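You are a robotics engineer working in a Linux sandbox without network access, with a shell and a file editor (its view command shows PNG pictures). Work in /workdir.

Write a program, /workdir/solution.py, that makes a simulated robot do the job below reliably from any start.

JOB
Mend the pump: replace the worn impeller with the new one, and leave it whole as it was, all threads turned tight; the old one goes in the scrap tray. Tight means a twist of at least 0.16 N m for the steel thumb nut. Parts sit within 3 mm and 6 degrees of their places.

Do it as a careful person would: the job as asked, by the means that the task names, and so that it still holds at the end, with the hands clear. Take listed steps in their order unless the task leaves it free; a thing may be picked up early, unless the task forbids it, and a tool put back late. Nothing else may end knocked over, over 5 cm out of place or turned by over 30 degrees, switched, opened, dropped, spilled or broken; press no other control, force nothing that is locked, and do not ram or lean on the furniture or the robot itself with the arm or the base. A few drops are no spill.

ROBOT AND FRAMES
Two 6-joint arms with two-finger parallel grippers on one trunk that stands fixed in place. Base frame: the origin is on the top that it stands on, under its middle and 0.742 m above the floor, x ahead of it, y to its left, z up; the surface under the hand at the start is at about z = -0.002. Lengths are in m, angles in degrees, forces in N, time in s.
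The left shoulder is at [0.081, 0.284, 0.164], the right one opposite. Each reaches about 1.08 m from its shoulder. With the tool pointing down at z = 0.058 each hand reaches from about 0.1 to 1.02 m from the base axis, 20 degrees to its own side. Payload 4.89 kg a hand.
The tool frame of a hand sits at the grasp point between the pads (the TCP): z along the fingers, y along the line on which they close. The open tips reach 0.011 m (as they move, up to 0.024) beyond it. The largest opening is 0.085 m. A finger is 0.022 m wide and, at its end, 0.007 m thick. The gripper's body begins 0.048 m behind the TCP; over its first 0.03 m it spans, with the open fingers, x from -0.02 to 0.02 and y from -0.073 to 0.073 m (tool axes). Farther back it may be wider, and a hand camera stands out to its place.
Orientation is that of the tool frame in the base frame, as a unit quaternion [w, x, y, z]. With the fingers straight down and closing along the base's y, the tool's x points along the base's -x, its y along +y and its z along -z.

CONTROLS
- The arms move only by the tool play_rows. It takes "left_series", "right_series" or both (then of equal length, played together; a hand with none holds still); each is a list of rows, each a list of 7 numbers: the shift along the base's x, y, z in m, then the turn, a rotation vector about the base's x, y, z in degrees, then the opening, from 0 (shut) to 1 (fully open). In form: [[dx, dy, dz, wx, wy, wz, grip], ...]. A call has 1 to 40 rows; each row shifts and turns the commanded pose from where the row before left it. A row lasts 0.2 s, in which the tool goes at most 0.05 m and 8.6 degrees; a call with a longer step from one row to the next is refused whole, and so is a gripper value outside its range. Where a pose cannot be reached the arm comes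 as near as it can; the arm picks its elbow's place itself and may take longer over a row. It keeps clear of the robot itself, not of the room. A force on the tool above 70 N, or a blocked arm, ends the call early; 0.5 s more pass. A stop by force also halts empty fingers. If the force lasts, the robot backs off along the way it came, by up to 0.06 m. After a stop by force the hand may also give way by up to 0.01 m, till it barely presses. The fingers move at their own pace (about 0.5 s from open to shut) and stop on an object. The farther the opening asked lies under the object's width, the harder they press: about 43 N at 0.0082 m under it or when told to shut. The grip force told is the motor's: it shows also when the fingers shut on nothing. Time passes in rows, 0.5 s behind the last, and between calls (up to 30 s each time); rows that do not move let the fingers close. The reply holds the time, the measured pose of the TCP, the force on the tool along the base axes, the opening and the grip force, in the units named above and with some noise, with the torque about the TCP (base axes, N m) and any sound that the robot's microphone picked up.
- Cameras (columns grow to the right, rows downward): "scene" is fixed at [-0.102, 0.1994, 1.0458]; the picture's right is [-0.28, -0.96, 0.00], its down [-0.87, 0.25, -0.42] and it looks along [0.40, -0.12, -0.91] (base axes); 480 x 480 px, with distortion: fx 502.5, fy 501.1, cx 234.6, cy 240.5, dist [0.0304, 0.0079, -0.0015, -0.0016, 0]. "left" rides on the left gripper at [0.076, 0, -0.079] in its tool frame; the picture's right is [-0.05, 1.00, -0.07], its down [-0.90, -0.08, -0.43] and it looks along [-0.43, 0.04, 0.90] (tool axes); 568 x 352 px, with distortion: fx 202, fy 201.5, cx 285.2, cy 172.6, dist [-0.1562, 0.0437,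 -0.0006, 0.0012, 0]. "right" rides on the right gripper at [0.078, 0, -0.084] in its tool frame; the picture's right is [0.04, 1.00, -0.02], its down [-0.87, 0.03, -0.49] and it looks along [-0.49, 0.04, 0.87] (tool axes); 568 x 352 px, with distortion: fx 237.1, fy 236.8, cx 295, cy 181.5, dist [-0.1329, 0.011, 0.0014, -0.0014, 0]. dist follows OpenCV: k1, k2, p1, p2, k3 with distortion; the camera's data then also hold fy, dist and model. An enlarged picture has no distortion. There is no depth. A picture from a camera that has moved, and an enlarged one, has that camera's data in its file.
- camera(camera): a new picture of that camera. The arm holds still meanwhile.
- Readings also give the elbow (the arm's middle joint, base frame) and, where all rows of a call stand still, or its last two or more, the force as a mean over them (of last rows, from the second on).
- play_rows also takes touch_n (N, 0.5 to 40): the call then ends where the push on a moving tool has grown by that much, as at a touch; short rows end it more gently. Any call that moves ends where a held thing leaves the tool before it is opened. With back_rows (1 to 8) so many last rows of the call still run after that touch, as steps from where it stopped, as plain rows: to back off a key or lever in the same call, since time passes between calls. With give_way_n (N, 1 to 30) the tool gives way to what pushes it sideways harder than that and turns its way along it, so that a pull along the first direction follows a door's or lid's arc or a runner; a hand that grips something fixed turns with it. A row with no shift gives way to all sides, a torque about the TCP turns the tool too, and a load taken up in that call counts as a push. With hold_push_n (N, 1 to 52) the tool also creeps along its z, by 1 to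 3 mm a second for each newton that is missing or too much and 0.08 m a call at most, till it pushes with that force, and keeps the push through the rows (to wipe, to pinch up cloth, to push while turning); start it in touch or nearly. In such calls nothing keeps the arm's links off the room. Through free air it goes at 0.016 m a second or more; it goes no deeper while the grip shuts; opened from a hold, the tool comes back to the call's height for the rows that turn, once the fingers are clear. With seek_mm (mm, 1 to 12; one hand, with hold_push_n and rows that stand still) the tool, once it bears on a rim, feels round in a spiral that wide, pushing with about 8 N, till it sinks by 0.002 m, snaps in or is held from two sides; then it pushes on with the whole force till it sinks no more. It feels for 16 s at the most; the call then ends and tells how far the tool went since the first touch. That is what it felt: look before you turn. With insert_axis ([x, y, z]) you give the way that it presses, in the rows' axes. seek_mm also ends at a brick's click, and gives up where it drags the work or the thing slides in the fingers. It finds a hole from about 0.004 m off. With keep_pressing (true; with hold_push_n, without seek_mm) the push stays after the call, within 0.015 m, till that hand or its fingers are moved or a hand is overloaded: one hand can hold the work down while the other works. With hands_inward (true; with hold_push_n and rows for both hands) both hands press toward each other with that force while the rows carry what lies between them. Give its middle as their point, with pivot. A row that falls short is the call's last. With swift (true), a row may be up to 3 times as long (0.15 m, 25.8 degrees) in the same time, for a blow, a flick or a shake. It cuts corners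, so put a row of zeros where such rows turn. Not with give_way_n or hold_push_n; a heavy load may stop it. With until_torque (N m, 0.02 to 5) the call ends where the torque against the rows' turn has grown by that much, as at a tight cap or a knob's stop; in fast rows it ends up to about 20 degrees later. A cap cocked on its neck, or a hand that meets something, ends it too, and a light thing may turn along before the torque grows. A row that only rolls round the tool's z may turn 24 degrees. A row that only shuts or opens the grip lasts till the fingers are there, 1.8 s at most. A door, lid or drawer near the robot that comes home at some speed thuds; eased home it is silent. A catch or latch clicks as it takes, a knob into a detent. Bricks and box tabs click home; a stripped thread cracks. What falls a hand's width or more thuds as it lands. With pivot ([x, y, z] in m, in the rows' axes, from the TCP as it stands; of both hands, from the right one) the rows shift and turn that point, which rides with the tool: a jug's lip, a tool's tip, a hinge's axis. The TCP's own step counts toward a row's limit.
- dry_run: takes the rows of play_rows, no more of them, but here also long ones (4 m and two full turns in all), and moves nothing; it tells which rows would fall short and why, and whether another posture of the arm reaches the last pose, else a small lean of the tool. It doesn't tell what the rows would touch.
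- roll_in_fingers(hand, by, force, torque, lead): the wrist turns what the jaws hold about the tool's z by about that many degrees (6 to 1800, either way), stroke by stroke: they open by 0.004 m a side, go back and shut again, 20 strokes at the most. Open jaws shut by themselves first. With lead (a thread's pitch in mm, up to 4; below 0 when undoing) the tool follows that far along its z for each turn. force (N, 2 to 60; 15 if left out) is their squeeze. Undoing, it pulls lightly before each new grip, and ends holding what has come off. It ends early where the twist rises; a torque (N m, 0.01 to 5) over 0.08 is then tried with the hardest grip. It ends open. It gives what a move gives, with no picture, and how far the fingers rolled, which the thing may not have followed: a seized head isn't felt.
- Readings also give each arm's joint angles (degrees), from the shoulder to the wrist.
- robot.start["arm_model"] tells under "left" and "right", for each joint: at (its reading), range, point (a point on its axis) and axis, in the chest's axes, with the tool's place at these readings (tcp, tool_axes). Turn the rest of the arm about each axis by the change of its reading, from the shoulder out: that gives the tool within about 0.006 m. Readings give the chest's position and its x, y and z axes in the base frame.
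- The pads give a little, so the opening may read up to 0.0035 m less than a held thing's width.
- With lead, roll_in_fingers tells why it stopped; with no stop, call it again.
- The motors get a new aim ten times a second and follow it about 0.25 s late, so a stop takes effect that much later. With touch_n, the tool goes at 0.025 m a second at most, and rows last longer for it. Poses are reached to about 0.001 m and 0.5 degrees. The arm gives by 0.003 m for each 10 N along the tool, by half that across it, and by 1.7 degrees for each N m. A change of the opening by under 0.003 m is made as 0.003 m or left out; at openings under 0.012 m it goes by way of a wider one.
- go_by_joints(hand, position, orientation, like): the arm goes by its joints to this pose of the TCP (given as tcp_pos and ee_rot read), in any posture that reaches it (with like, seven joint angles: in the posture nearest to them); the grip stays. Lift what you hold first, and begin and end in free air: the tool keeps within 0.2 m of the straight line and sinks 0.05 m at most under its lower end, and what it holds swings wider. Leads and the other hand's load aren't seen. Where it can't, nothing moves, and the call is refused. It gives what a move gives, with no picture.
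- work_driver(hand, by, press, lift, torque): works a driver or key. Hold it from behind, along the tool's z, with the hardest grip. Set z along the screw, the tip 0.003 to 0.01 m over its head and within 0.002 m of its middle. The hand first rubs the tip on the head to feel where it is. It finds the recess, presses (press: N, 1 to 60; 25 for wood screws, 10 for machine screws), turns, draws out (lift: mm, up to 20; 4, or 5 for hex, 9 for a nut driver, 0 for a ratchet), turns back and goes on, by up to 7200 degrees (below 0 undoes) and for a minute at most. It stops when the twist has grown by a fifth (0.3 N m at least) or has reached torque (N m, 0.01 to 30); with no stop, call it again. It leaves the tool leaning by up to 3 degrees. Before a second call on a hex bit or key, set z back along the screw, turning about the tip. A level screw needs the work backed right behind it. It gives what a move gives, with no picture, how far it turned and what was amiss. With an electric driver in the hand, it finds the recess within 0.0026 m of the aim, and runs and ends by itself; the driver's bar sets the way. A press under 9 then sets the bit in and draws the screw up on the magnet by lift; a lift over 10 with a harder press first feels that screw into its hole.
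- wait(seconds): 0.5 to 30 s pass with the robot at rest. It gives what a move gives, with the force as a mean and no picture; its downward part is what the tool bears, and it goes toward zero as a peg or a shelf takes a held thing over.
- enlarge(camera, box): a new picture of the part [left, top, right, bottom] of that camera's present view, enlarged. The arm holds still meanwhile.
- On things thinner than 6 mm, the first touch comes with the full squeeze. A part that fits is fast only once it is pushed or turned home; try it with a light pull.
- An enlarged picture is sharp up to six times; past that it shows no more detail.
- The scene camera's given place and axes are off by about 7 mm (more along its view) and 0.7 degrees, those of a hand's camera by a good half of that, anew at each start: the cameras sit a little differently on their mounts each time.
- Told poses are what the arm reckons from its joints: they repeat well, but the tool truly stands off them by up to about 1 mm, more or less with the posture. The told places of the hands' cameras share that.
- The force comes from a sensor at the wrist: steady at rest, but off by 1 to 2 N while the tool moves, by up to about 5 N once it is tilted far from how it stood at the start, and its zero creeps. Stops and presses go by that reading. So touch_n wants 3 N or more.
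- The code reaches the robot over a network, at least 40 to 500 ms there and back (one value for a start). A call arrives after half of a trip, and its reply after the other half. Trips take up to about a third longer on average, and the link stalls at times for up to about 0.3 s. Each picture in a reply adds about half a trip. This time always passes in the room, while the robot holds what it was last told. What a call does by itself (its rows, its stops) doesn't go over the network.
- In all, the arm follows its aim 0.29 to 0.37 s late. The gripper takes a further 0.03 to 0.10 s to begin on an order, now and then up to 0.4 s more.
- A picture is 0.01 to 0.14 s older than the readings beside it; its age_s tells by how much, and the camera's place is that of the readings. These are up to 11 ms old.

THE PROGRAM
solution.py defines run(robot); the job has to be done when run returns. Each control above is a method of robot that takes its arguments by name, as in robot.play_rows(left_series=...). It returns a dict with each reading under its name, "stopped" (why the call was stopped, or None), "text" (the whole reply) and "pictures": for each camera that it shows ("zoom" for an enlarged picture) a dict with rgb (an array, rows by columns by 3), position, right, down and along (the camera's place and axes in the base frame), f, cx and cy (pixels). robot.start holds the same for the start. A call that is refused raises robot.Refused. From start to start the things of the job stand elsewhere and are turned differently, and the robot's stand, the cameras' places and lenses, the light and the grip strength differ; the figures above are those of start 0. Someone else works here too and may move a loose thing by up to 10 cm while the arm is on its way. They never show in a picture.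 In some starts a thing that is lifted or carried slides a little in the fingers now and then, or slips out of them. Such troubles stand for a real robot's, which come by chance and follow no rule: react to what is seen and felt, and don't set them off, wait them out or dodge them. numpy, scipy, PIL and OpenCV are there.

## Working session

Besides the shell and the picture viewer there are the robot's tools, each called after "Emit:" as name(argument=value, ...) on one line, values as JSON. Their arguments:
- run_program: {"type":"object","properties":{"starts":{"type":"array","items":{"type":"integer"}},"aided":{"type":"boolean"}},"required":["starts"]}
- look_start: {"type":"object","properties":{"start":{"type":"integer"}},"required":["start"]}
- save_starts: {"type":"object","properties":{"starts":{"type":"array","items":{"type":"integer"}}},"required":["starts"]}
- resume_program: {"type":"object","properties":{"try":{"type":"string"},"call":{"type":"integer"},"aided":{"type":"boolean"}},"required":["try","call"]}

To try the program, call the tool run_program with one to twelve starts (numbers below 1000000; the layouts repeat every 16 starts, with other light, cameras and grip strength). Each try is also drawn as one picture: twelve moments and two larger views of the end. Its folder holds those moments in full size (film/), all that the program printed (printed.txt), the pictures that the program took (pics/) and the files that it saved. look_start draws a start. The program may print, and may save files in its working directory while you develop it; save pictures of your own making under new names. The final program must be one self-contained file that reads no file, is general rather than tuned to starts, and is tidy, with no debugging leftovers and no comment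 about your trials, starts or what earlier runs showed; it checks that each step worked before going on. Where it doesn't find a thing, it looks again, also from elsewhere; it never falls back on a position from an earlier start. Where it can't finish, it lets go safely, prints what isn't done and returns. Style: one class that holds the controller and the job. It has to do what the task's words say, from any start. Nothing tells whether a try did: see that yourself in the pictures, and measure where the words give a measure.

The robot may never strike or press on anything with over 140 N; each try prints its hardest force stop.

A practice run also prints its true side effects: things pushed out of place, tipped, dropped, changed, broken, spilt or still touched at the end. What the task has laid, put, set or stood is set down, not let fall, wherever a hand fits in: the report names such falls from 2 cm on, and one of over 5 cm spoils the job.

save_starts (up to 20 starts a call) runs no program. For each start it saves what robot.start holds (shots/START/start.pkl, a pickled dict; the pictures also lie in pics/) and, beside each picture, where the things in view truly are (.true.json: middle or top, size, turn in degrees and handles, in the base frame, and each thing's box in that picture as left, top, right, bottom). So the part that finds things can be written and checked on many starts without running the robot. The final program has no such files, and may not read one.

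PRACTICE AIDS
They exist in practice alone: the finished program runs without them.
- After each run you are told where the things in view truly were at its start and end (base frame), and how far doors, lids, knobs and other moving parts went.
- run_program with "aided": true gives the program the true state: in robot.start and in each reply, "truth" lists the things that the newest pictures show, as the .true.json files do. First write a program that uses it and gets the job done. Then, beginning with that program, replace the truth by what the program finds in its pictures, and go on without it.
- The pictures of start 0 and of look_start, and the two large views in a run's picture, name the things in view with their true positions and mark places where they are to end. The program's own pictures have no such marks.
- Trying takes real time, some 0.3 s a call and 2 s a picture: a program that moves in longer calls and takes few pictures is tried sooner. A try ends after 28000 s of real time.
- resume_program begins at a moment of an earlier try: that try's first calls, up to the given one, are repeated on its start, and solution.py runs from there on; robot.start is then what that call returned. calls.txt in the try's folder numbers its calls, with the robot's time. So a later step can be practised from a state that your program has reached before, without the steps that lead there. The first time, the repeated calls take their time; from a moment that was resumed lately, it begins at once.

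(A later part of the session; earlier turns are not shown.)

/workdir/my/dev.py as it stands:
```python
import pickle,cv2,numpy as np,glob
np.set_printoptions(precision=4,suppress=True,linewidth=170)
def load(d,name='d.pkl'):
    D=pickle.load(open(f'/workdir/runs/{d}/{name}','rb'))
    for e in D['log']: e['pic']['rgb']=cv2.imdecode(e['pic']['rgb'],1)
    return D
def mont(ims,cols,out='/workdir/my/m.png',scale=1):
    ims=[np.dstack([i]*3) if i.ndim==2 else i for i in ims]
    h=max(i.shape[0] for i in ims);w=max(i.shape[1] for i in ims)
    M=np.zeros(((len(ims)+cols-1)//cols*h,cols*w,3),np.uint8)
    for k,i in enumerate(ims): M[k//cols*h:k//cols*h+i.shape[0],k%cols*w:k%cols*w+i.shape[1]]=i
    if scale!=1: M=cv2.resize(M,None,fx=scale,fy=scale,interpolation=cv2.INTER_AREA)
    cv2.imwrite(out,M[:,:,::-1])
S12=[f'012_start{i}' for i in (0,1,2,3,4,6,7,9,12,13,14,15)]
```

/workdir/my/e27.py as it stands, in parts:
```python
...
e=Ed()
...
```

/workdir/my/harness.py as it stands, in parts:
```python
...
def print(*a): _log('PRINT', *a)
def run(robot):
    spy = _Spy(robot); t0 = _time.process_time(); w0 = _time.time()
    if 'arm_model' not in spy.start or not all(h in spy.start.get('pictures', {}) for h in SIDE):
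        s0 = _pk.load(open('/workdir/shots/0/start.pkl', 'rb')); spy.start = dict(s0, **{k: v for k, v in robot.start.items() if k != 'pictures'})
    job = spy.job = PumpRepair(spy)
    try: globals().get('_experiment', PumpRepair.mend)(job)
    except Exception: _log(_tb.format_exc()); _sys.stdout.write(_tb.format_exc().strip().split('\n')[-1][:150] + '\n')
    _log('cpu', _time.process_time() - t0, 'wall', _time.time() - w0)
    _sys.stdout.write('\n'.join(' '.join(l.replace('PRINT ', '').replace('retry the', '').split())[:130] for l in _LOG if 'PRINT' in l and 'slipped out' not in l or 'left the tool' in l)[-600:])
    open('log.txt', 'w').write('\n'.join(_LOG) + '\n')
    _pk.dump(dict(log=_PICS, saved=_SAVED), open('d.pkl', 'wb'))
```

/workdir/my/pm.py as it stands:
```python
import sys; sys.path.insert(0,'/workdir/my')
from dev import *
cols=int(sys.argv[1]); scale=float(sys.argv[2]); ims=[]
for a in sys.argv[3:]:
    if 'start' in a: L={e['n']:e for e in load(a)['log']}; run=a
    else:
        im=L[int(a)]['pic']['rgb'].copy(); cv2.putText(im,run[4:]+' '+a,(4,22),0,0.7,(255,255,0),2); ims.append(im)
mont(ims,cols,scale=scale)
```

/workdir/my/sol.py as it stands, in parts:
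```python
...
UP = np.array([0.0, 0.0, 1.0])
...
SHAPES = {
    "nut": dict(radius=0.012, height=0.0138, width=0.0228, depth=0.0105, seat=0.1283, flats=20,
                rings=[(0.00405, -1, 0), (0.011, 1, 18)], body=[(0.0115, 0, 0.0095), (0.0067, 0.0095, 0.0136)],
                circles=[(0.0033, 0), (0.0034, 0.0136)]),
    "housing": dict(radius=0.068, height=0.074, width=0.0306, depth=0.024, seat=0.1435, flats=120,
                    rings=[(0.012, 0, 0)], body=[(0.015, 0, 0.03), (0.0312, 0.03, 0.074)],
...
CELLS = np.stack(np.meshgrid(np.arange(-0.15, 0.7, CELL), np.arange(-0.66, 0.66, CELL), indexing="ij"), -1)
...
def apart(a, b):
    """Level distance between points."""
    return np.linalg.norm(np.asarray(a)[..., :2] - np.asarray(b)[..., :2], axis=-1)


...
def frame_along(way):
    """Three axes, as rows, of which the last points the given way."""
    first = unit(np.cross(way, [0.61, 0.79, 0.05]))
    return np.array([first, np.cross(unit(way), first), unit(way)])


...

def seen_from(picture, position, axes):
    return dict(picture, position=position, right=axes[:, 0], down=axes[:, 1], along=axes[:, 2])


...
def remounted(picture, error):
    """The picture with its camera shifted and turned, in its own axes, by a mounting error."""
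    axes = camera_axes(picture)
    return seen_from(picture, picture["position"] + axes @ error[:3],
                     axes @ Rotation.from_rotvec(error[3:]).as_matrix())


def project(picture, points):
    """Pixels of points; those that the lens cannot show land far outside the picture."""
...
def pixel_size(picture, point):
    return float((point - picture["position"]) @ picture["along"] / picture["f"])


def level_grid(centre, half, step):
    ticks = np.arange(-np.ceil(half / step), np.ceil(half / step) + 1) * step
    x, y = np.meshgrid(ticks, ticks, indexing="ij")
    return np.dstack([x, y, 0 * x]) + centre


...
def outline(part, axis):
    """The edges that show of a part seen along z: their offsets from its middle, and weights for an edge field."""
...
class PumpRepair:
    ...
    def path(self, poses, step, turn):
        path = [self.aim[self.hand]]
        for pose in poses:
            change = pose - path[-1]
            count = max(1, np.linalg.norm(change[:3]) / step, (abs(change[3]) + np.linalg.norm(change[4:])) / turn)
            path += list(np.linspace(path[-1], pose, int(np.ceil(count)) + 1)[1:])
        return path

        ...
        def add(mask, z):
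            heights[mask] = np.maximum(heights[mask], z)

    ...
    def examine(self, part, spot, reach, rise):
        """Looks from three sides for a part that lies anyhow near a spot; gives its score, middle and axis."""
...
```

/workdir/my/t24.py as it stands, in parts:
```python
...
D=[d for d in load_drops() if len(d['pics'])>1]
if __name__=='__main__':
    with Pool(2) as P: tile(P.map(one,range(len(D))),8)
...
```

Emit:
run_program(starts=[1,3,4,6,8,9,13,15], aided=true)

```text
start 1: the program ran to its end; ended at 1018 s after 396 calls; force stops 0; side effects: dp nut0 was dropped, not set down; picture: runs/024_start1/film.png
truly, at the start (base frame, m): new impeller middle [0.348, 0.12, 0.004], turned 42.0 degrees; pump housing middle [0.189, 0.136, 0.1], turned -93.0 degrees; shaft cap middle [0.188, 0.136, 0.092], turned -93.0 degrees; steel thumb nut middle [0.242, 0.132, 0.114], turned -93.0 degrees; steel thumb nut middle [0.164, 0.184, 0.114], turned -93.0 degrees; steel thumb nut middle [0.159, 0.091, 0.114], turned -93.0 degrees; worn impeller middle [0.188, 0.136, 0.077], turned -93.0 degrees; scrap top [0.055, -0.148, 0.001], turned -54.0 degrees; leaflet middle [0.525, 0.164, 0.139], turned -96.0 degrees
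truly, at the end (base frame, m): new impeller middle [0.255, 0.016, 0.004], turned 61.0 degrees; pump housing middle [0.225, -0.106, 0.033], turned -90.0 degrees; shaft cap middle [0.3, 0.075, 0.003], turned -139.0 degrees; steel thumb nut middle [0.298, 0.145, 0.003], turned -25.0 degrees; steel thumb nut middle [0.261, 0.261, 0.003], turned 163.0 degrees; steel thumb nut middle [0.164, -0.001, 0.003], turned -44.0 degrees; worn impeller middle [0.054, -0.146, 0.008], turned -115.0 degrees; scrap top [0.055, -0.148, 0.001], turned -54.0 degrees; scrap tray middle [0.055, -0.148, 0.012], turned -54.0 degrees
171 206.6 first thumb nut's stud is out of reach
186 355.3 SLIP first thumb nut [0.183 0.198 0.165]
314 880.8 SLIP third thumb nut [0.316 0.149 0.066]
354 946.3 SLIP shaft cap [0.187 0.136 0.15 ]
394 1015.8 Stopped, as the arm was stopped on its way (stopped in row 4 (right hand): the arm was blocked (forearm on something ou

start 3: the program ran to its end; ended at 1732 s after 1110 calls; force stops 0; side effects: none; picture: runs/024_start3/film.png
truly, at the start (base frame, m): new impeller middle [0.022, 0.128, 0.001], turned -16.0 degrees; pump housing middle [0.176, 0.151, 0.099], turned -87.0 degrees; steel thumb nut middle [0.23, 0.154, 0.114], turned 35.0 degrees; steel thumb nut middle [0.145, 0.197, 0.114], turned 16.0 degrees; steel thumb nut middle [0.151, 0.102, 0.114], turned -87.0 degrees; scrap top [0.169, -0.069, -0.003], turned 19.0 degrees; leaflet middle [0.496, 0.168, 0.132], turned -91.0 degrees
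truly, at the end (base frame, m): new impeller middle [0.022, 0.128, 0.001], turned -16.0 degrees; pump housing middle [0.176, 0.151, 0.099], turned -87.0 degrees; steel thumb nut middle [0.23, 0.154, 0.114], turned 35.0 degrees; steel thumb nut middle [0.145, 0.197, 0.114], turned 16.0 degrees; steel thumb nut middle [0.151, 0.102, 0.114], turned -87.0 degrees; scrap top [0.162, -0.05, -0.003], turned 20.0 degrees
196 158.6 new impeller cannot be found
340 403.7 fingers did not close on new impeller
483 649.5 fingers did not close on new impeller
627 895.7 fingers did not close on new impeller
771 1139.8 fingers did not close on new impeller
923 1396.6 fingers did not close on new impeller
1016 1561.9 fingers did not close on new impeller
1108 1724.1 fingers did not close on new impeller
1108 1724.1 Stopped, as the fingers did not close on the new impeller. Not done: finding the new impeller, taking off the first th

start 4: the program ran to its end; ended at 2784 s after 1751 calls; force stops 0; side effects: none; picture: runs/024_start4/film.png
truly, at the start (base frame, m): new impeller middle [0.219, -0.209, 0.004], turned -141.0 degrees; pump housing middle [0.174, -0.08, 0.112], turned -94.0 degrees; steel thumb nut middle [0.233, -0.084, 0.13], turned -92.0 degrees; steel thumb nut middle [0.147, -0.025, 0.129], turned -179.0 degrees; steel thumb nut middle [0.14, -0.129, 0.128], turned -94.0 degrees; scrap top [0.012, -0.21, 0.0], turned -94.0 degrees; leaflet middle [0.433, -0.144, 0.121], turned -92.0 degrees
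truly, at the end (base frame, m): new impeller middle [0.173, -0.079, 0.086], turned -154.0 degrees; pump housing middle [0.241, 0.119, 0.036], turned -90.0 degrees; shaft cap middle [0.473, 0.096, 0.004], turned 61.0 degrees; steel thumb nut middle [0.296, -0.001, 0.003], turned -32.0 degrees; steel thumb nut middle [0.139, 0.058, 0.003], turned 61.0 degrees; steel thumb nut middle [0.287, -0.167, 0.003], turned 52.0 degrees; worn impeller middle [0.012, -0.209, 0.008], turned -64.0 degrees; scrap top [0.012, -0.21, 0.0], turned -94.0 degrees
0.1724 -0.0804 0.1226 235.9495] F [-1.2, -0.6, 0.4] Tz -0.01 o 0.0088 g 0.1 ['stopped in row 2: the held thin
363 984.4 SLIP shaft cap [ 0.24 -0.166 0.12 ]
498 1082.6 fingers did not close on shaft cap
679 1375.6 something is in way of shaft cap
908 1665.5 something is in way of shaft cap
1129 1935.4 something is in way of shaft cap
1289 2146.8 something is in way of shaft cap
1520 2451.3 something is in way of shaft cap
1749 2777.9 something is in way of shaft cap
1749 2777.9 Stopped, as something is in the way of the shaft cap. Not done: fitting the shaft cap, fitting the housing, tightening

start 6: the program ran to its end; ended at 2443 s after 1005 calls; force stops 0; side effects: none; picture: runs/024_start6/film.png
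truly, at the start (base frame, m): new impeller middle [0.129, 0.04, 0.004], turned -167.0 degrees; pump housing middle [0.201, 0.099, 0.097], turned -95.0 degrees; steel thumb nut middle [0.253, 0.094, 0.112], turned 179.0 degrees; steel thumb nut middle [0.179, 0.147, 0.111], turned -95.0 degrees; steel thumb nut middle [0.171, 0.056, 0.112], turned 108.0 degrees; scrap top [0.105, -0.118, 0.0], turned -1.0 degrees; leaflet middle [0.53, 0.129, 0.137], turned -105.0 degrees
truly, at the end (base frame, m): new impeller middle [0.201, 0.099, 0.075], turned 85.0 degrees; pump housing middle [0.201, 0.099, 0.097], turned -95.0 degrees; steel thumb nut middle [0.253, 0.094, 0.111], turned -65.0 degrees; steel thumb nut middle [0.179, 0.147, 0.111], turned -106.0 degrees; steel thumb nut middle [0.171, 0.056, 0.111], turned -118.0 degrees; worn impeller middle [0.105, -0.119, 0.008], turned -60.0 degrees; scrap top [0.105, -0.118, 0.0], turned -1.0 degrees
73 0.031 0.16 ]
393 1084.0 new impeller cannot be gripped squarely
466 1186.5 . play 1 [ 0.2003 0.0976 0.1058 235.0261] F [0.4, -0.2, 0.4] Tz -0.01 o 0.0132 g 0.0 ['stopped in row 1: the held thing
525 1274.1 . play 1 [ 0.1995 0.0968 0.1198 235.1277] F [0.6, -0.9, 1.0] Tz -0.02 o 0.0021 g 0.0 ['stopped in row 1: the held thing
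548 1304.5 SLIP housing [ 0.264 -0.038 0.154]
734 1595.1 SLIP housing [ 0.238 -0.052 0.155]
752 1625.7 arm cannot reach a pose that job needs
833 1754.0 first thumb nut's place is out of reach
859 1794.9 first thumb nut has slid in fingers
1003 2436.3 The pump is mended.

start 8: the program ran to its end; ended at 1528 s after 732 calls; force stops 1, the hardest at 117 N; side effects: none; picture: runs/024_start8/film.png
truly, at the start (base frame, m): new impeller middle [0.308, 0.072, 0.008], turned -43.0 degrees; pump housing middle [0.186, 0.051, 0.108], turned -90.0 degrees; shaft cap middle [0.185, 0.051, 0.1], turned -90.0 degrees; steel thumb nut middle [0.241, 0.051, 0.123], turned -90.0 degrees; steel thumb nut middle [0.158, 0.1, 0.123], turned -90.0 degrees; steel thumb nut middle [0.157, 0.003, 0.123], turned -90.0 degrees; worn impeller middle [0.185, 0.051, 0.084], turned -90.0 degrees; scrap top [0.141, -0.153, 0.004], turned 177.0 degrees; leaflet middle [0.502, 0.03, 0.129], turned -101.0 degrees
truly, at the end (base frame, m): new impeller middle [0.308, 0.072, 0.008], turned -43.0 degrees; pump housing middle [0.204, 0.053, 0.14], turned 6.0 degrees; steel thumb nut middle [0.3, -0.015, 0.007], turned 179.0 degrees; steel thumb nut middle [0.24, 0.18, 0.007], turned 139.0 degrees; steel thumb nut middle [0.253, -0.059, 0.007], turned 176.0 degrees; worn impeller middle [0.185, 0.051, 0.084], turned -90.0 degrees; scrap top [0.141, -0.153, 0.004], turned 177.0 degrees
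179 741.1 SLIP third thumb nut [ 0.194 -0.02 0.175]
441 1122.8 SLIP housing [0.186 0.051 0.166]
578 1301.8 . play 16 [ 0.2292 0.0323 0.2253 256.9259] F [-0.6, -0.8, -1.0] Tz -0.03 o 0.0 g 23.2 ['stopped in row 11: the held thi
683 1444.7 housing cannot be found
730 1523.9 Stopped, as the arm was stopped on its way (stopped in row 25 (left hand): the force on the tool passed its limit at 11

start 9: the program ran to its end; ended at 3541 s after 1796 calls; force stops 0; side effects: none; picture: runs/024_start9/film.png
truly, at the start (base frame, m): pump housing middle [0.182, 0.03, 0.105], turned -87.0 degrees; steel thumb nut middle [0.149, 0.079, 0.121], turned -86.0 degrees; steel thumb nut middle [0.155, -0.022, 0.121], turned 69.0 degrees; scrap top [0.228, -0.176, -0.004], turned -125.0 degrees; leaflet middle [0.473, -0.03, 0.132], turned -86.0 degrees
truly, at the end (base frame, m): pump housing middle [0.181, 0.031, 0.105], turned -87.0 degrees; steel thumb nut middle [0.239, 0.034, 0.12], turned 145.0 degrees; steel thumb nut middle [0.149, 0.079, 0.12], turned 48.0 degrees; steel thumb nut middle [0.155, -0.022, 0.12], turned -93.0 degrees; worn impeller middle [0.228, -0.178, 0.005], turned -95.0 degrees; scrap top [0.228, -0.176, -0.004], turned -125.0 degrees
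b nut is out of reach
733 1348.7 fallen second thumb nut is out of reach
1023 1971.3 fingers did not close on new impeller
1035 1986.7 arm cannot reach a pose that job needs
1138 2109.1 new impeller cannot be gripped squarely
1213 2213.6 . play 2 [ 0.181 0.0301 0.1169 243.185 ] F [0.9, -0.8, -1.0] Tz -0.07 o 0.0084 g 0.0 ['stopped in row 2: the held thin
1263 2292.1 . play 1 [ 0.1811 0.0297 0.1272 242.7722] F [0.9, -0.7, 0.0] Tz -0.07 o 0.0021 g 0.0 ['stopped in row 1: the held thin
1422 2525.2 housing cannot be found
1538 2724.4 SLIP housing [0.392 0.243 0.269]
1794 3535.2 The pump is mended.

start 13: the program ran to its end; ended at 1797 s after 629 calls; force stops 0; side effects: none; picture: runs/024_start13/film.png
truly, at the start (base frame, m): new impeller middle [0.224, -0.044, 0.001], turned 139.0 degrees; pump housing middle [0.161, 0.084, 0.098], turned -95.0 degrees; steel thumb nut middle [0.214, 0.08, 0.113], turned -157.0 degrees; steel thumb nut middle [0.137, 0.134, 0.114], turned 36.0 degrees; steel thumb nut middle [0.129, 0.04, 0.113], turned 23.0 degrees; scrap top [0.149, -0.159, -0.003], turned -38.0 degrees; leaflet middle [0.409, -0.047, 0.136], turned -103.0 degrees; scrap tray middle [0.149, -0.159, 0.008], turned -38.0 degrees
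truly, at the end (base frame, m): new impeller middle [0.16, 0.084, 0.075], turned 85.0 degrees; pump housing middle [0.16, 0.084, 0.098], turned -95.0 degrees; steel thumb nut middle [0.214, 0.08, 0.112], turned -10.0 degrees; steel thumb nut middle [0.137, 0.134, 0.112], turned -117.0 degrees; steel thumb nut middle [0.129, 0.04, 0.112], turned -81.0 degrees; worn impeller middle [0.151, -0.162, 0.005], turned -100.0 degrees; scrap top [0.149, -0.159, -0.003], turned -38.0 degrees
275 833.9 SLIP new impeller [0.184 0.036 0.114]
370 989.6 . play 2 [ 0.1597 0.0831 0.1068 235.1277] F [-1.2, 0.2, 0.8] Tz 0.01 o 0.01 g 0.5 ['stopped in row 2: the held thing lef
429 1088.1 . play 1 [ 0.1592 0.0822 0.1218 235.0261] F [0.6, 0.0, 0.8] Tz 0.0 o 0.002 g 0.0 ['stopped in row 1: the held thing lef
627 1789.0 The pump is mended.

start 15: the program ran to its end; ended at 1238 s after 552 calls; force stops 0; side effects: none; picture: runs/024_start15/film.png
truly, at the start (base frame, m): new impeller middle [0.129, 0.187, 0.005], turned -61.0 degrees; pump housing middle [0.196, 0.061, 0.1], turned -89.0 degrees; steel thumb nut middle [0.249, 0.062, 0.114], turned -89.0 degrees; steel thumb nut middle [0.168, 0.106, 0.114], turned -89.0 degrees; steel thumb nut middle [0.17, 0.014, 0.115], turned -103.0 degrees; worn impeller middle [0.195, 0.061, 0.077], turned -89.0 degrees; scrap top [0.269, -0.113, 0.001], turned -23.0 degrees; leaflet middle [0.502, 0.182, 0.131], turned -83.0 degrees
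truly, at the end (base frame, m): new impeller middle [0.129, 0.187, 0.005], turned -61.0 degrees; pump housing middle [0.286, 0.3, 0.033], turned -89.0 degrees; shaft cap middle [0.255, 0.049, 0.004], turned -3.0 degrees; steel thumb nut middle [0.313, 0.105, 0.004], turned -136.0 degrees; steel thumb nut middle [0.24, 0.194, 0.004], turned -42.0 degrees; steel thumb nut middle [0.15, -0.06, 0.004], turned -29.0 degrees; worn impeller middle [0.195, 0.061, 0.077], turned -89.0 degrees; scrap top [0.269, -0.113, 0.001], turned -23.0 degrees
158 298.8 SLIP first thumb nut [0.282 0.084 0.165]
273 721.1 SLIP third thumb nut [0.167 0.001 0.166]
322 834.2 SLIP shaft cap [0.306 0.032 0.133]
370 898.3 fallen shaft cap is out of reach
396 940.8 fingers did not close on shaft cap
501 1121.2 fallen shaft cap is out of reach
513 1150.4 fallen shaft cap is out of reach
526 1179.2 fallen shaft cap is out of reach
537 1206.9 fallen shaft cap is out of reach
550 1235.7 fallen shaft cap is out of reach
550 1235.7 Stopped, as the fallen shaft cap is out of reach. Not done: taking off the shaft cap, scrapping the worn impeller, fitt
```

```bash
cd /workdir && cat > hl <<'E'
#!/bin/sh
# hl run from to [width] : high-level log
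./lg $1 $2 $3 400 | grep -v "^ *[0-9]* [0-9.]* \. \(play\|dry\|roll\)[^']*\(\['stops so far[^']*'\]\)\?$\| \. dry\|< find_face\|< find_vanes\|< find_ears\|< find_tray\|> sight\|< examine\|map_bench\|stand_back\|> parking\|< parking\|> fetch\|< fetch\|> feed\|!! \(find\|fetch\|fit_\|remove\|search\|hand_over\)\|> hand_over\|< search\|> search\|< find <\|> find <\|< put_aside\|> put_aside\|< set_down\|< draw_up\|> draw_up" | sed -e 's/ rel .*//' -e 's/> examine <[^>]*>,/> ex/' -e 's/^ *\([0-9]*\) [0-9.]* /\1 /' -e 's/\([0-9]\.[0-9][0-9][0-9]\)[0-9]/\1/g' | awk '/> ex /{printf "%s ", $0; next} {print}' | sed -e 's/[0-9]* < find_lying/=>/' | cut -c1-${4:-170}
E
chmod +x hl; sed -i "s/ and 'slipped out' not in l or 'left the tool' in l/ and 'slipped out' not in l/" my/harness.py; ./hl 024_start1 100 200; echo ...; ./hl 024_start1 380 396 330;  echo; ./hl 024_start3 98 200
```

```text
102 < sight True <housing pump [0.187 0.135 0.135] y-1.2>
102 < measure_pump <housing pump [0.187 0.135 0.135] y-3.2>
102 > ex [0.348 0.12 -0.004], 0.016, 0.008 => (0.855, [0.348 0.119 0.003], [0.007 -0.026 0.999])
123 < sight False <new impeller unseen [0.348 0.119 0.011] y-3.2>
123 > stand_up <new impeller lost [0.348 0.119 0.011] y-3.2>, [0.348 0.119 0.003], [0.007 -0.026 0.999]
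127 . play 11 {'touch_n': 5} [0.348 0.118 0.022 285.526] F [0.4, -0.5, 0.0] Tz 0.02 o 0.053 g 0.0 
133 . play 20 {'touch_n': 20} [0.347 0.119 0.061 285.526] F [-0.1, -0.9, -0.7] Tz -0.01 o 0.038 g 33.0 
135 > set_down [0.254 0.015 0.024 300. -1.336 -0.771], bench
137 . play 8 {'touch_n': 5} [0.255 0.014 0.036 300.097] F [0.6, -0.2, 0.2] Tz 0.01 o 0.038 g 32.8 
138 . play 26 {'touch_n': 4} [0.255 0.014 0.022 300.097] F [0.8, -0.2, 1.0] Tz 0.01 o 0.038 g 33.1 ['stopped in row 17: touch']
140 < stand_up <new impeller lost [0.256 0.014 0.011] y300.1>
140 > ex [0.256 0.014 -0.004], 0.022, 0.008 143 TRUE new impeller (0.255, 0.016, 0.004) 61.0 0
=> (0.873, [0.254 0.015 0.003], [-0.020 -0.019 0.999])
159 < sight True <new impeller lost [0.254 0.015 0.010] y1.0>
159 > remove <first nut pump [0.163 0.183 0.120] y-3.2>
168 > unscrew <first nut pump [0.163 0.183 0.120] y-3.2>
169 > change_hand 
171 !! unscrew LookupError("the first nut's stud is out of reach")
171 PRINT first nut's stud is out of reach
171 > remove <first nut pump [0.163 0.183 0.120] y-3.2>
172 > unscrew <first nut pump [0.163 0.183 0.120] y-3.2>
176 . play 5 {'touch_n': 5} [0.163 0.183 0.135 -24.958] F [0.1, 0.5, 0.4] Tz 0.01 o 0.032 g 0.1 
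179 . roll 0 {'by': -1800, 'force': 30, 'torque': 0.8, 'lead': -0.8} [0.163 0.183 0.136 284.953] F [-0.4, 0.5, -0.4] Tz 0.0 o 0.034 g 0.1 ['fingers rolled: -1030.0', 'str
182 . roll 0 {'by': -1800, 'force': 30, 'torque': 0.8, 'lead': -0.8} [0.163 0.183 0.143 284.702] F [0.8, 0.9, -0.2] Tz 0.0 o 0.022 g 32.2 ['fingers rolled: -850.0', 'stro
183 TRUE nut (0.164, 0.183, 0.124) -16.0 0
184 < unscrew <first nut hand [0.163 0.183 0.129] y-3.2>
185 > set_down [0.255 0.255 0.025 90. 0. 0. ], bench
186 PRINT SLIP first nut [0.183 0.198 0.165]
187 !! set_down LookupError('the first nut slipped out of the fingers')
187 !! put_aside LookupError('the first nut slipped out of the fingers')
187 PRINT first nut slipped out of fingers
187 > remove <first nut lost [0.182 0.198 0.165 ] y-3.2>
187 > survey 
...
380 . play 6 {'touch_n': 5} [0.187 0.136 0.094 236.717] F [-0.3, -1.3, 0.2] Tz 0.02 o 0.053 g 0.2 
385 TRUE shaft cap (0.3, 0.075, 0.003) -139.0 0
386 < pull_off <worn impeller hand [0.187 0.135 0.083] y-3.2>
386 > tray_pose <worn impeller hand [0.187 0.135 0.083] y-3.2>
387 < tray_pose [0.054 -0.147 0.025 215. 0. 0. ] <worn impeller hand [0.187 0.135 0.083] y-3.2>
387 > set_down [0.054 -0.147 0.025 215. 0. 0. ], tray
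389 . play 8 {'touch_n': 5} [0.053 -0.145 0.037 215.166] F [-0.3, -1.0, 1.0] Tz 0.02 o 0.042 g 32.6 
390 . play 26 {'touch_n': 4} [0.053 -0.145 0.025 215.166] F [-0.2, -0.2, 1.1] Tz 0.02 o 0.042 g 32.8 ['stopped in row 15: touch']
393 TRUE worn impeller (0.054, -0.146, 0.008) -115.0 0
393 < scrap <worn impeller tray [0.053 -0.145 0.015] y-24.8>
393 > fit_impeller <new impeller bench [0.254 0.015 0.010] y1.0>
393 < sight False <new impeller bench [0.254 0.015 0.010] y1.0>
393 > ex [0.254 0.015 -0.004], 0.022, 0.008 393 > survey 
394 ELBOW [-0.045, -0.609, 0.529] [0.007 -0.002 0.001] {'left': np.float64(0.657000000000012), 'right': np.float64(0.501572813903699)}
394 . play 20 [0.054 -0.133 0.154 215.166] F [-0.3, -1.1, 0.0] Tz 0.0 o 0.052 g 0.1 ['the right forearm leant on something, up to 46 N', 'hardest press of base, trunk or arm so far: 46 N', 'stops so far: 1', 'stopped in row 4: the arm was blocked (forearm on something outside)']
394 !! survey RuntimeError('the arm was stopped on its way (stopped in row 4 (right hand): the arm was blocked (forearm on something outside); the commanded pose is now the measured one)')
394 PRINT Stopped, as the arm was stopped on its way (stopped in row 4 (right hand): the arm was blocked (forearm on something outside); the commanded pose is now the measured one). Not done: fitting the new impeller, fitting the shaft cap, fitting the housing, tightening the first nut, tightening the second thumb nut, tightenin
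394 > withdraw 
395 ELBOW [-0.052, -0.623, 0.520] [0.007 -0.003 0.000] {'left': np.float64(0.657000000000012), 'right': np.float64(0.501572813903699)}
395 . play 8 [0.055 -0.132 0.202 215.166] F [0.0, -1.6, 0.6] Tz 0.01 o 0.052 g 0.0 ['the right forearm leant on something, up to 60 N', 'hardest press of base, trunk or arm so far: 57 N', 'stops so far: 2', 'stopped in row 4: the arm was blocked (forearm on something outside)']
396 ELBOW [-0.053, -0.623, 0.519] [0.007 -0.003 0.000] {'left': np.float64(0.657000000000012), 'right': np.float64(0.501572813903699)}
396 . play 21 [0.056 -0.131 0.217 215.022] F [0.2, -1.1, 0.1] Tz -0.01 o 0.052 g 0.1 ['the right forearm leant on something, up to 73 N', 'hardest press of base, trunk or arm so far: 72 N', 'stops so far: 3', 'stopped in row 3: the arm was blocked (forearm on something outside)']
396 cpu 48.24411522 wall 715.911543365479

98 < sight True <housing pump [0.175 0.150 0.136] y5.5>
98 < measure_pump <housing pump [0.175 0.150 0.136] y3.2>
98 > ex [0.021 0.129 -0.007], 0.016, 0.008 => (0.476, [0.009 0.122 0.014], [0.600 -0.656 -0.456])
117 > ex [0.573 -0.276 -0.007], 0.016, 0.008 117 > ex [0.657 0.636 -0.007], 0.016, 0.008 117 > ex [-0.132 -0.639 -0.007], 0.016, 0.008 117 > survey 0.040
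134 > ex [0.081 0.459 -0.007], 0.016, 0.008 149 > ex [0.018 0.306 -0.007], 0.016, 0.008 164 > ex [-0.066 0.408 -0.007], 0.016, 0.008 179 > ex [0.153 0.48 -0.007], 0.016, 
196 PRINT new impeller cannot be found
196 > on_seat <new impeller lost [0.175 0.150 0.083] y3.2>
196 < sight False <new impeller lost [0.175 0.150 0.084] y3.2>
196 < sight False <new impeller lost [0.175 0.150 0.093] y3.2>
196 < sight False <new impeller lost [0.175 0.150 0.102] y3.2>
196 < on_seat False <new impeller lost [0.175 0.150 0.102] y3.2>
196 > survey 
```

```bash
cd /workdir && wc -l my/sol.py && ls runs | tail -8 | tr '\n' ' '; echo; grep -c ELBOW runs/02[1-4]*/log.txt | grep -v ":0"; ./lg 024_start1 112 123 150 | grep "find_\|TRUE"; ./lg 024_start3 98 117 150 | grep "play\|dry"; python3 - <<'E'
import sys; sys.path.insert(0,'/workdir/my')
from dev import *
for r,a,b in (('024_start1',102,123),('024_start3',98,117)):
    print(r,[e['n'] for e in pickle.load(open(f'/workdir/runs/{r}/d.pkl','rb'))['log'] if a<e['n']<=b])
E
```

```text
1505 my/sol.py
024_start1 024_start13 024_start15 024_start3 024_start4 024_start6 024_start8 024_start9 
runs/021_start4/log.txt:5
runs/022_start12/log.txt:4
runs/022_start13/log.txt:5
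runs/022_start15/log.txt:2
runs/022_start5/log.txt:6
runs/022_start8/log.txt:4
runs/022_start9/log.txt:4
runs/024_start1/log.txt:3
runs/024_start4/log.txt:1
 114 125.1 < find_face <face s0.56 f0.74 z1.0193 [0.3483 0.1196 0.0113]>
 114 125.1 < find_vanes (0.3411, 42.5000)
 117 129.5 < find_face <face s0.51 f0.60 z1.0129 [0.3482 0.1194 0.0113]>
 117 129.5 < find_vanes (0.2602, 45.0000)
 120 134.3 < find_face <face s0.61 f0.81 z1.0075 [0.3482 0.1195 0.0113]>
 120 134.3 < find_vanes (0.4931, 42.5000)
 123 137.8 < find_face <face s0.47 f0.59 z1.0160 [0.3481 0.1197 0.0113]>
 123 137.8 < find_vanes (0.2765, 45.0000)
 99 104.3 . dry right hand would fall short: row 6, 7, 8, 9, 10, 11, 12, 13, 14 (row 6: the arm would meet the other arm; short by 0.013 m and 7.0
 100 104.3 . dry right hand would fall short: row 3, 4, 5, 6 (row 3: the arm would meet the other arm; short by 0.021 m and 0.0 degrees; another po
 101 104.3 . dry right hand would fall short: row 4, 5, 6, 7, 8 (row 4: the arm would meet the other arm; short by 0.023 m and 7.0 degrees; another
 102 104.3 . dry right hand would fall short: row 4, 5, 6, 7, 8 (row 4: the arm would meet the other arm; short by 0.02 m and 6.0 degrees; another 
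 103 104.3 . dry right hand would fall short: row 7, 8, 9, 10, 11, 12, 13, 14, 15, 16, 17, 18, 19 (row 7: the arm would meet the other arm; short b
 104 104.3 . dry right hand would fall short: row 4, 5, 6, 7, 8, 9, 10, 11, 12, 13, 14, 15, 16 (row 4: the arm would meet the other arm; short by 0
 105 104.3 . dry right hand would fall short: row 3, 4, 5, 6 (row 3: the arm would meet the other arm; short by 0.022 m and 3.0 degrees; no clear p
 106 104.3 . dry right hand would fall short: row 3, 4, 5, 6, 7, 8, 9, 10 (row 3: the arm would meet the other arm; short by 0.011 m and 3.0 degree
 107 104.3 . dry right hand would fall short: row 10 (row 10: the arm would meet the other arm; short by 0.032 m and 0.0 degrees; no clear posture 
 108 104.3 . dry right hand would fall short: row 6, 7, 8, 9, 10, 11, 12, 13, 14, 15, 16, 17, 18, 19, 20, 21 (row 6: the arm would meet the other a
 110 111.0 . play 17 [0.0765 0.1055 0.1731 329.731 ] F [-0.5, 0.4, 0.7] Tz -0.02 o 0.0605 g 0.1 
 112 111.0 . dry right hand would fall short: row 12, 13 (row 12: the arm would meet the robot's body; short by 0.007 m and 7.0 degrees; no clear p
 114 114.3 . play 10 [0.0427 0.0742 0.173 284.6321] F [0.3, 0.7, 0.4] Tz -0.02 o 0.0605 g 0.1 
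 116 114.3 . dry right hand would fall short: row 6, 7, 8, 9, 10, 11, 12, 13 (row 6: the arm would meet the robot's body; short by 0.007 m and 7.0 
 117 114.3 . dry right hand would fall short: row 13 (row 13: the arm would meet the other arm; short by 0.007 m and 7.0 degrees; no clear posture 
024_start1 [105, 108, 111, 114, 117, 120, 123]
024_start3 [111, 115]
```

```bash
cd /workdir && python3 my/pm.py 4 0.5 024_start1 105 114 117 123 024_start3 111 115; grep -h ELBOW runs/021_start4/log.txt runs/024_start4/log.txt runs/022_start1[23]/log.txt | sed -e 's/np.float64//g' -e 's/   */ /g' | cut -c1-140 | head -12; grep -il "leant\|hardest press" runs/0*/log.txt
```

```text
 248 830.7 ELBOW [-0.0171, -0.594, 0.5439] [0.015 0.0162 0.0098] {'left': (0.5714532765207179), 'right': (0.6600000000000004)}
 249 832.8 ELBOW [-0.0052, -0.5651, 0.5578] [0.018 0.0241 0.0109] {'left': (0.5714532765207179), 'right': (0.6600000000000004)}
 250 836.1 ELBOW [0.0009, -0.5489, 0.5649] [0.0201 0.0286 0.0103] {'left': (0.5714532765207179), 'right': (0.6600000000000004)}
 251 837.4 ELBOW [0.0009, -0.5489, 0.5649] [0.0201 0.0288 0.0103] {'left': (0.5714532765207179), 'right': (0.6600000000000004)}
 252 838.9 ELBOW [-0.0201, -0.6021, 0.5401] [0.0153 0.0153 0.0094] {'left': (0.5714532765207179), 'right': (0.6600000000000004)}
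1695 2725.2 ELBOW [0.0812, -0.7452, 0.437] [0.0081 0.0021 0.0015] {'left': (0.5793125183661492), 'right': (0.6600000000000004)}
 187 673.2 ELBOW [0.2079, -0.046, 0.3019] [-0.0141 -0.0506 0.1032] {'left': (0.6570000000000012), 'right': (0.5643967087863652)}
 188 674.1 ELBOW [0.2068, -0.0492, 0.3109] [-0.0126 -0.0471 0.0936] {'left': (0.6570000000000012), 'right': (0.5643967087863652)}
 189 675.1 ELBOW [0.2079, -0.045, 0.2999] [-0.0141 -0.0509 0.1043] {'left': (0.6570000000000012), 'right': (0.5643967087863652)}
 190 676.0 ELBOW [0.2071, -0.0471, 0.3048] [-0.0133 -0.0489 0.0995] {'left': (0.6570000000000012), 'right': (0.5643967087863652)}
 185 706.6 ELBOW [0.1891, -0.092, 0.4019] [-0.0042 -0.0263 0.0341] {'left': (0.6570000000000012), 'right': (0.5492927458964779)}
 188 719.3 ELBOW [0.191, -0.0869, 0.3938] [-0.0095 -0.0395 0.0525] {'left': (0.6570000000000012), 'right': (0.5492927458964779)}
runs/016_start0/log.txt
runs/024_start1/log.txt
```

View /workdir/my/m.png

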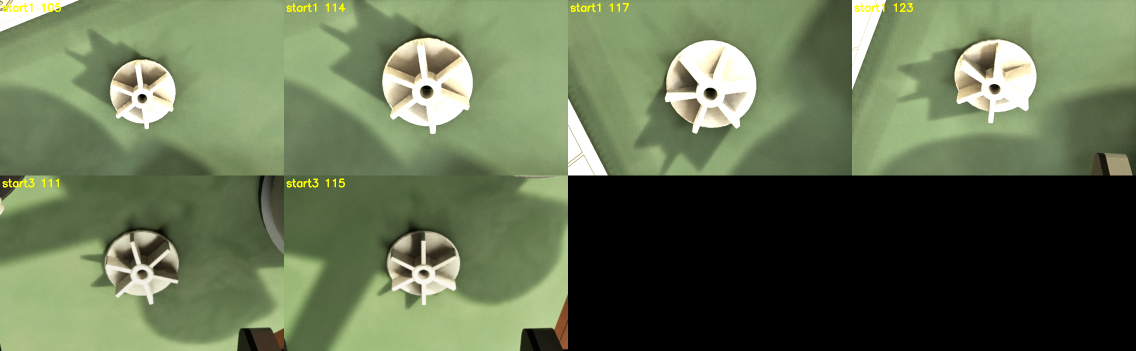

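```bash
cd /workdir && cat > my/exs.py <<'E'
"""collect examine() cases from runs"""
import re,glob,pickle,sys,time; sys.path.insert(0,'/workdir/my')
import numpy as np, cv2
from sol import *
np.set_printoptions(precision=3,suppress=True,linewidth=170)
TN={'nut':'steel thumb nut','cap':'shaft cap','housing':'pump housing'}
def cases(pattern):
    C=[]
    for r in sorted(glob.glob('/workdir/runs/'+pattern)):
        d=pickle.load(open(r+'/d.pkl','rb')); L=open(r+'/log.txt').read().split('\n'); cur=None
        for l in L:
            m=re.match(r'\s*(\d+) .*> examine <(.*?) (lost|unseen) .*>, \[(.*?)\], (\S+), (\S+)',l)
            if m: cur=dict(run=r.split('/')[-1],n=int(m[1]),name=m[2],spot=np.array(m[4].split(),float),reach=float(m[5]),rise=float(m[6]))
            m=re.match(r'\s*(\d+) .*< examine \((\S+), \[(.*?)\], \[(.*?)\]',l)
            if m and cur:
                E=[e for e in d['log'] if cur['n']<e['n']<=int(m[1])]
                if len(E)>1:
                    kind=cur['name'].split()[-1]; tn=TN.get(kind,cur['name'])
                    T={tuple(o['centre']):o for e in E for o in e['truth'] or [] if o['name']==tn}
                    st=d['saved'][max(k for k in d['saved'] if k<=cur['n'])]; s=pickle.loads(st)
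                    T=[o for o in T.values() if np.abs(np.array(o['centre'])-cur['spot'])[:2].max()<cur['reach']+0.004 and 0<o['centre'][2]-cur['spot'][2]<cur['rise']+0.045 and not (kind=='nut' and min(apart(np.array(o['centre']),s['studs']))<0.003)]
                    C.append(dict(cur,kind=kind,E=E,score=float(m[2]),middle=np.array(m[3].split(),float),axis=np.array(m[4].split(),float),truth=T[0] if T else None,scale=E[0]['scale'],bench=s['bench'],pump=s['axis']))
                cur=None
    return C
def pics(c): return [remounted(dict(e['pic'],rgb=cv2.imdecode(e['pic']['rgb'],1)),e['err']) for e in c['E']]
def mk(c): return SimpleNamespace(kind=c['kind'],name=c['name'],worn='worn' in c['name'],**{k:(np.array(v)*c['scale'] if k not in('flats','rings') else v) for k,v in SHAPES[c['kind']].items()})
def places(c,part):
    span=part.body[:,0].max(); low,high=sorted([span,part.height/2])
    return np.vstack([level_grid(c['spot']+UP*z,c['reach'],span/7).reshape(-1,3) for z in np.arange(0.8*low,high+c['rise'],span/7)])
def draw(c,m,a,k=0,size=190,text=''):
    part=mk(c); p=pics(c)[k]; u,v=project(p,m); h={'housing':0.075,'impeller':0.036}.get(c['kind'],0.024)/pixel_size(p,m)
    im=cv2.resize(cv2.getRectSubPix(p['rgb'],(int(2*h),)*2,(u,v)),(size,size)); im=np.uint8((im/255.)**0.7*255)
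    f=frame_along(m-p['position']); o,_=outline(part,f@a)
    for q in (project(p,m+o@f[:2])-(u,v))*size/int(2*h)+size/2:
        if 0<=q.min() and q.max()<size: im[int(q[1]),int(q[0])]=(0,255,255)
    cv2.putText(im,text,(2,13),0,0.42,(255,255,0),1); return im
def tile(ims,cols):
    ims=ims+[0*ims[0]]*(-len(ims)%cols)
    cv2.imwrite('/workdir/my/m.png',np.vstack([np.hstack(ims[i:i+cols]) for i in range(0,len(ims),cols)])[...,::-1])
if __name__=='__main__':
    C=cases(sys.argv[1]); pickle.dump(C,open('/workdir/my/cases_%s.pkl'%sys.argv[1][:3],'wb')); import collections; F=collections.defaultdict(list); seen=set()
    for i,c in enumerate(C):
        t=c['truth']
        if t:
            key=(c['run'],tuple(t['centre']))
            if key not in seen: print('\n',c['run'][9:],c['kind'],t['centre'],'t',t['tilt'],end=': '); seen.add(key)
            print(f"#{i} v{len(c['E'])} s{c['score']:.2f} t{np.degrees(np.arccos(min(1,c['axis'][2]))):.0f} d{np.linalg.norm(c['middle']-t['centre'])*1e3:.0f}",end=' | ')
        else: F[c['kind'],'pump' if c['rise']>0.02 else 'bench'].append((round(c['score'],2),i))
    print()
    for k,v in F.items(): print('FALSE',k,len(v),sorted(v)[::-1][:6],'median',np.median([x[0] for x in v]))
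E
python3 my/exs.py '024_*'; python3 - <<'E'
import pickle,glob,sys; sys.path.insert(0,'/workdir/my')
from sol import *
for r in sorted(glob.glob('/workdir/runs/023_*')+glob.glob('/workdir/runs/024_start[134]')+glob.glob('/workdir/runs/024_start15')):
    d=pickle.load(open(r+'/d.pkl','rb')); s=pickle.loads(d['saved'][max(d['saved'])]); print(r[-2:],CELLS[s['bare']][:,0].max().round(2),end=' | ')
E
```

```text
 1 impeller [0.348, 0.12, 0.004] t 0: #0 v3 s0.86 t2 d1 | 
 1 impeller [0.255, 0.016, 0.004] t 0: #1 v3 s0.87 t2 d1 | 
 1 nut [0.257, 0.254, 0.008] t 90: #3 v3 s0.72 t91 d2 | 
 1 nut [0.261, 0.261, 0.003] t 0: #4 v3 s0.76 t1 d2 | 
 1 nut [0.298, 0.145, 0.003] t 0: #5 v3 s0.79 t9 d1 | 
 13 impeller [0.224, -0.044, 0.001] t 0: #6 v3 s0.93 t1 d2 | 
 13 impeller [0.204, -0.001, 0.001] t 0: #7 v3 s0.94 t1 d1 | 
 15 impeller [0.129, 0.187, 0.005] t 0: #8 v3 s0.76 t1 d2 | 
 15 nut [0.313, 0.105, 0.004] t 0: #11 v3 s0.81 t1 d1 | 
 15 cap [0.297, 0.125, 0.004] t 88: #13 v3 s0.79 t90 d1 | #14 v3 s0.65 t8 d3 | 
 3 impeller [0.022, 0.128, 0.001] t 0: #27 v2 s0.48 t117 d19 | 
 4 impeller [0.219, -0.209, 0.004] t 0: #100 v3 s0.94 t0 d1 | 
 4 cap [0.394, 0.121, 0.004] t 90: #102 v3 s0.89 t90 d1 | 
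 6 impeller [0.129, 0.04, 0.004] t 0: #173 v3 s0.88 t0 d1 | 
 6 nut [0.292, 0.063, 0.003] t 0: #174 v3 s0.79 t2 d0 | 
 6 cap [0.321, 0.129, 0.003] t 180: #175 v3 s1.21 t180 d2 | 
 6 cap [0.333, 0.186, 0.004] t 87: #176 v3 s0.78 t90 d1 | 
 6 cap [0.315, 0.207, 0.003] t 0: #177 v3 s1.02 t1 d1 | 
 6 impeller [0.148, 0.037, 0.004] t 0: #178 v3 s0.85 t6 d2 | 
 6 housing [0.304, -0.078, 0.031] t 0: #180 v3 s0.37 t6 d4 | 
 6 housing [0.263, -0.146, 0.031] t 0: #192 v3 s0.57 t7 d4 | 
 6 housing [0.285, -0.091, 0.031] t 0: #194 v3 s0.61 t2 d3 | 
 8 impeller [0.308, 0.072, 0.008] t 0: #195 v3 s0.90 t1 d1 | 
 8 nut [0.253, -0.059, 0.007] t 0: #208 v3 s0.84 t2 d1 | 
 8 housing [0.158, 0.072, 0.156] t 32: #210 v3 s0.19 t89 d49 | 
 8 housing [0.198, 0.096, 0.155] t 31: #211 v3 s0.16 t149 d63 | 
 8 housing [0.204, 0.053, 0.14] t 47: #215 v3 s0.28 t57 d12 | 
 9 impeller [0.193, 0.15, 0.001] t 0: #221 v3 s0.90 t2 d1 | 
 9 nut [0.288, 0.115, 0.004] t 90: #223 v3 s0.65 t91 d1 | 
 9 nut [0.287, 0.127, 0.0] t 0: #224 v3 s0.80 t0 d2 | 
 9 nut [0.257, 0.197, 0.0] t 0: #269 v3 s0.80 t1 d2 | 
 9 impeller [0.202, 0.208, 0.001] t 0: #271 v3 s0.91 t0 d2 | 
 9 housing [0.27, 0.316, 0.031] t 0: #283 v3 s0.62 t2 d5 | 
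 9 housing [0.449, 0.3, 0.031] t 0: #284 v3 s0.61 t1 d6 | 
 9 housing [0.448, 0.299, 0.031] t 0: #285 v3 s0.63 t2 d5 | #286 v3 s0.63 t2 d2 | 
 9 housing [0.43, 0.341, 0.031] t 0: #288 v3 s0.59 t2 d6 | 
 9 housing [0.301, 0.299, 0.031] t 0: #289 v3 s0.66 t2 d3 | 
FALSE ('nut', 'bench') 29 [(0.88, 2), (0.63, 222), (0.54, 265), (0.54, 242), (0.51, 268), (0.51, 258)] median 0.46
FALSE ('nut', 'pump') 31 [(0.7, 10), (0.6, 197), (0.59, 263), (0.52, 238), (0.5, 199), (0.44, 251)] median 0.35
FALSE ('cap', 'bench') 50 [(1.2, 101), (0.85, 22), (0.83, 26), (0.81, 23), (0.8, 24), (0.78, 25)] median 0.5
FALSE ('cap', 'pump') 34 [(0.53, 166), (0.53, 150), (0.52, 130), (0.52, 106), (0.51, 164), (0.51, 151)] median 0.48
FALSE ('impeller', 'pump') 42 [(0.48, 28), (0.44, 95), (0.44, 87), (0.44, 64), (0.44, 53), (0.44, 42)] median 0.4
FALSE ('impeller', 'bench') 31 [(0.56, 82), (0.54, 60), (0.54, 50), (0.54, 49), (0.54, 37), (0.53, 81)] median 0.5
FALSE ('housing', 'bench') 16 [(0.48, 282), (0.48, 193), (0.46, 279), (0.45, 281), (0.43, 179), (0.41, 280)] median 0.385
FALSE ('housing', 'pump') 18 [(0.41, 182), (0.38, 181), (0.35, 186), (0.32, 274), (0.32, 184), (0.31, 216)] median 0.27
t0 0.7 | 10 0.67 | 11 0.63 | 12 0.68 | 13 0.7 | 14 0.7 | t2 0.69 | t5 0.68 | t6 0.7 | t7 0.63 | t8 0.68 | t9 0.65 | t1 0.64 | 15 0.67 | t3 0.64 | t4 0.65 | 
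```

```bash
cd /workdir/my && python3 - <<'E'
from exs import *
C=pickle.load(open('cases_024.pkl','rb'))
I=[2,222,10,197,263,265,101,22,26,14,27,82,180,282,210,215,194,166]
tile([draw(C[i],C[i]['middle'],C[i]['axis'],text=f"{i} {C[i]['run'][9:]} {C[i]['kind'][:4]} {C[i]['score']:.2f} t{np.degrees(np.arccos(min(1,C[i]['axis'][2]))):.0f}") for i in I],6)
for i in I: print(i,C[i]['n'],C[i]['spot'],C[i]['middle'])
E
```

```text
2 203 [ 0.3    0.291 -0.004] [0.3   0.292 0.002]
222 135 [ 0.315  0.061 -0.009] [0.314 0.093 0.006]
10 200 [0.233 0.083 0.066] [0.248 0.062 0.119]
197 265 [0.185 0.005 0.073] [0.157 0.004 0.129]
263 804 [0.139 0.052 0.067] [0.149 0.079 0.127]
265 823 [ 0.222 -0.141 -0.005] [ 0.234 -0.167 -0.011]
101 364 [ 0.24  -0.166 -0.005] [ 0.267 -0.18   0.003]
22 489 [ 0.235 -0.127  0.   ] [ 0.256 -0.108 -0.002]
26 537 [ 0.256 -0.107 -0.004] [ 0.256 -0.108 -0.003]
14 370 [ 0.297  0.132 -0.004] [0.296 0.124 0.007]
27 98 [ 0.021  0.129 -0.007] [0.009 0.122 0.015]
82 878 [ 0.193 -0.061 -0.004] [ 0.169 -0.092  0.013]
180 574 [ 0.303 -0.075 -0.004] [ 0.305 -0.077  0.035]
282 1394 [ 0.267 -0.171 -0.005] [ 0.249 -0.17   0.042]
210 525 [0.186 0.051 0.073] [0.201 0.059 0.135]
215 573 [0.225 0.028 0.073] [0.202 0.047 0.15 ]
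194 752 [ 0.292 -0.096 -0.004] [ 0.283 -0.09   0.033]
166 1623 [ 0.217 -0.058  0.073] [ 0.198 -0.082  0.087]
```

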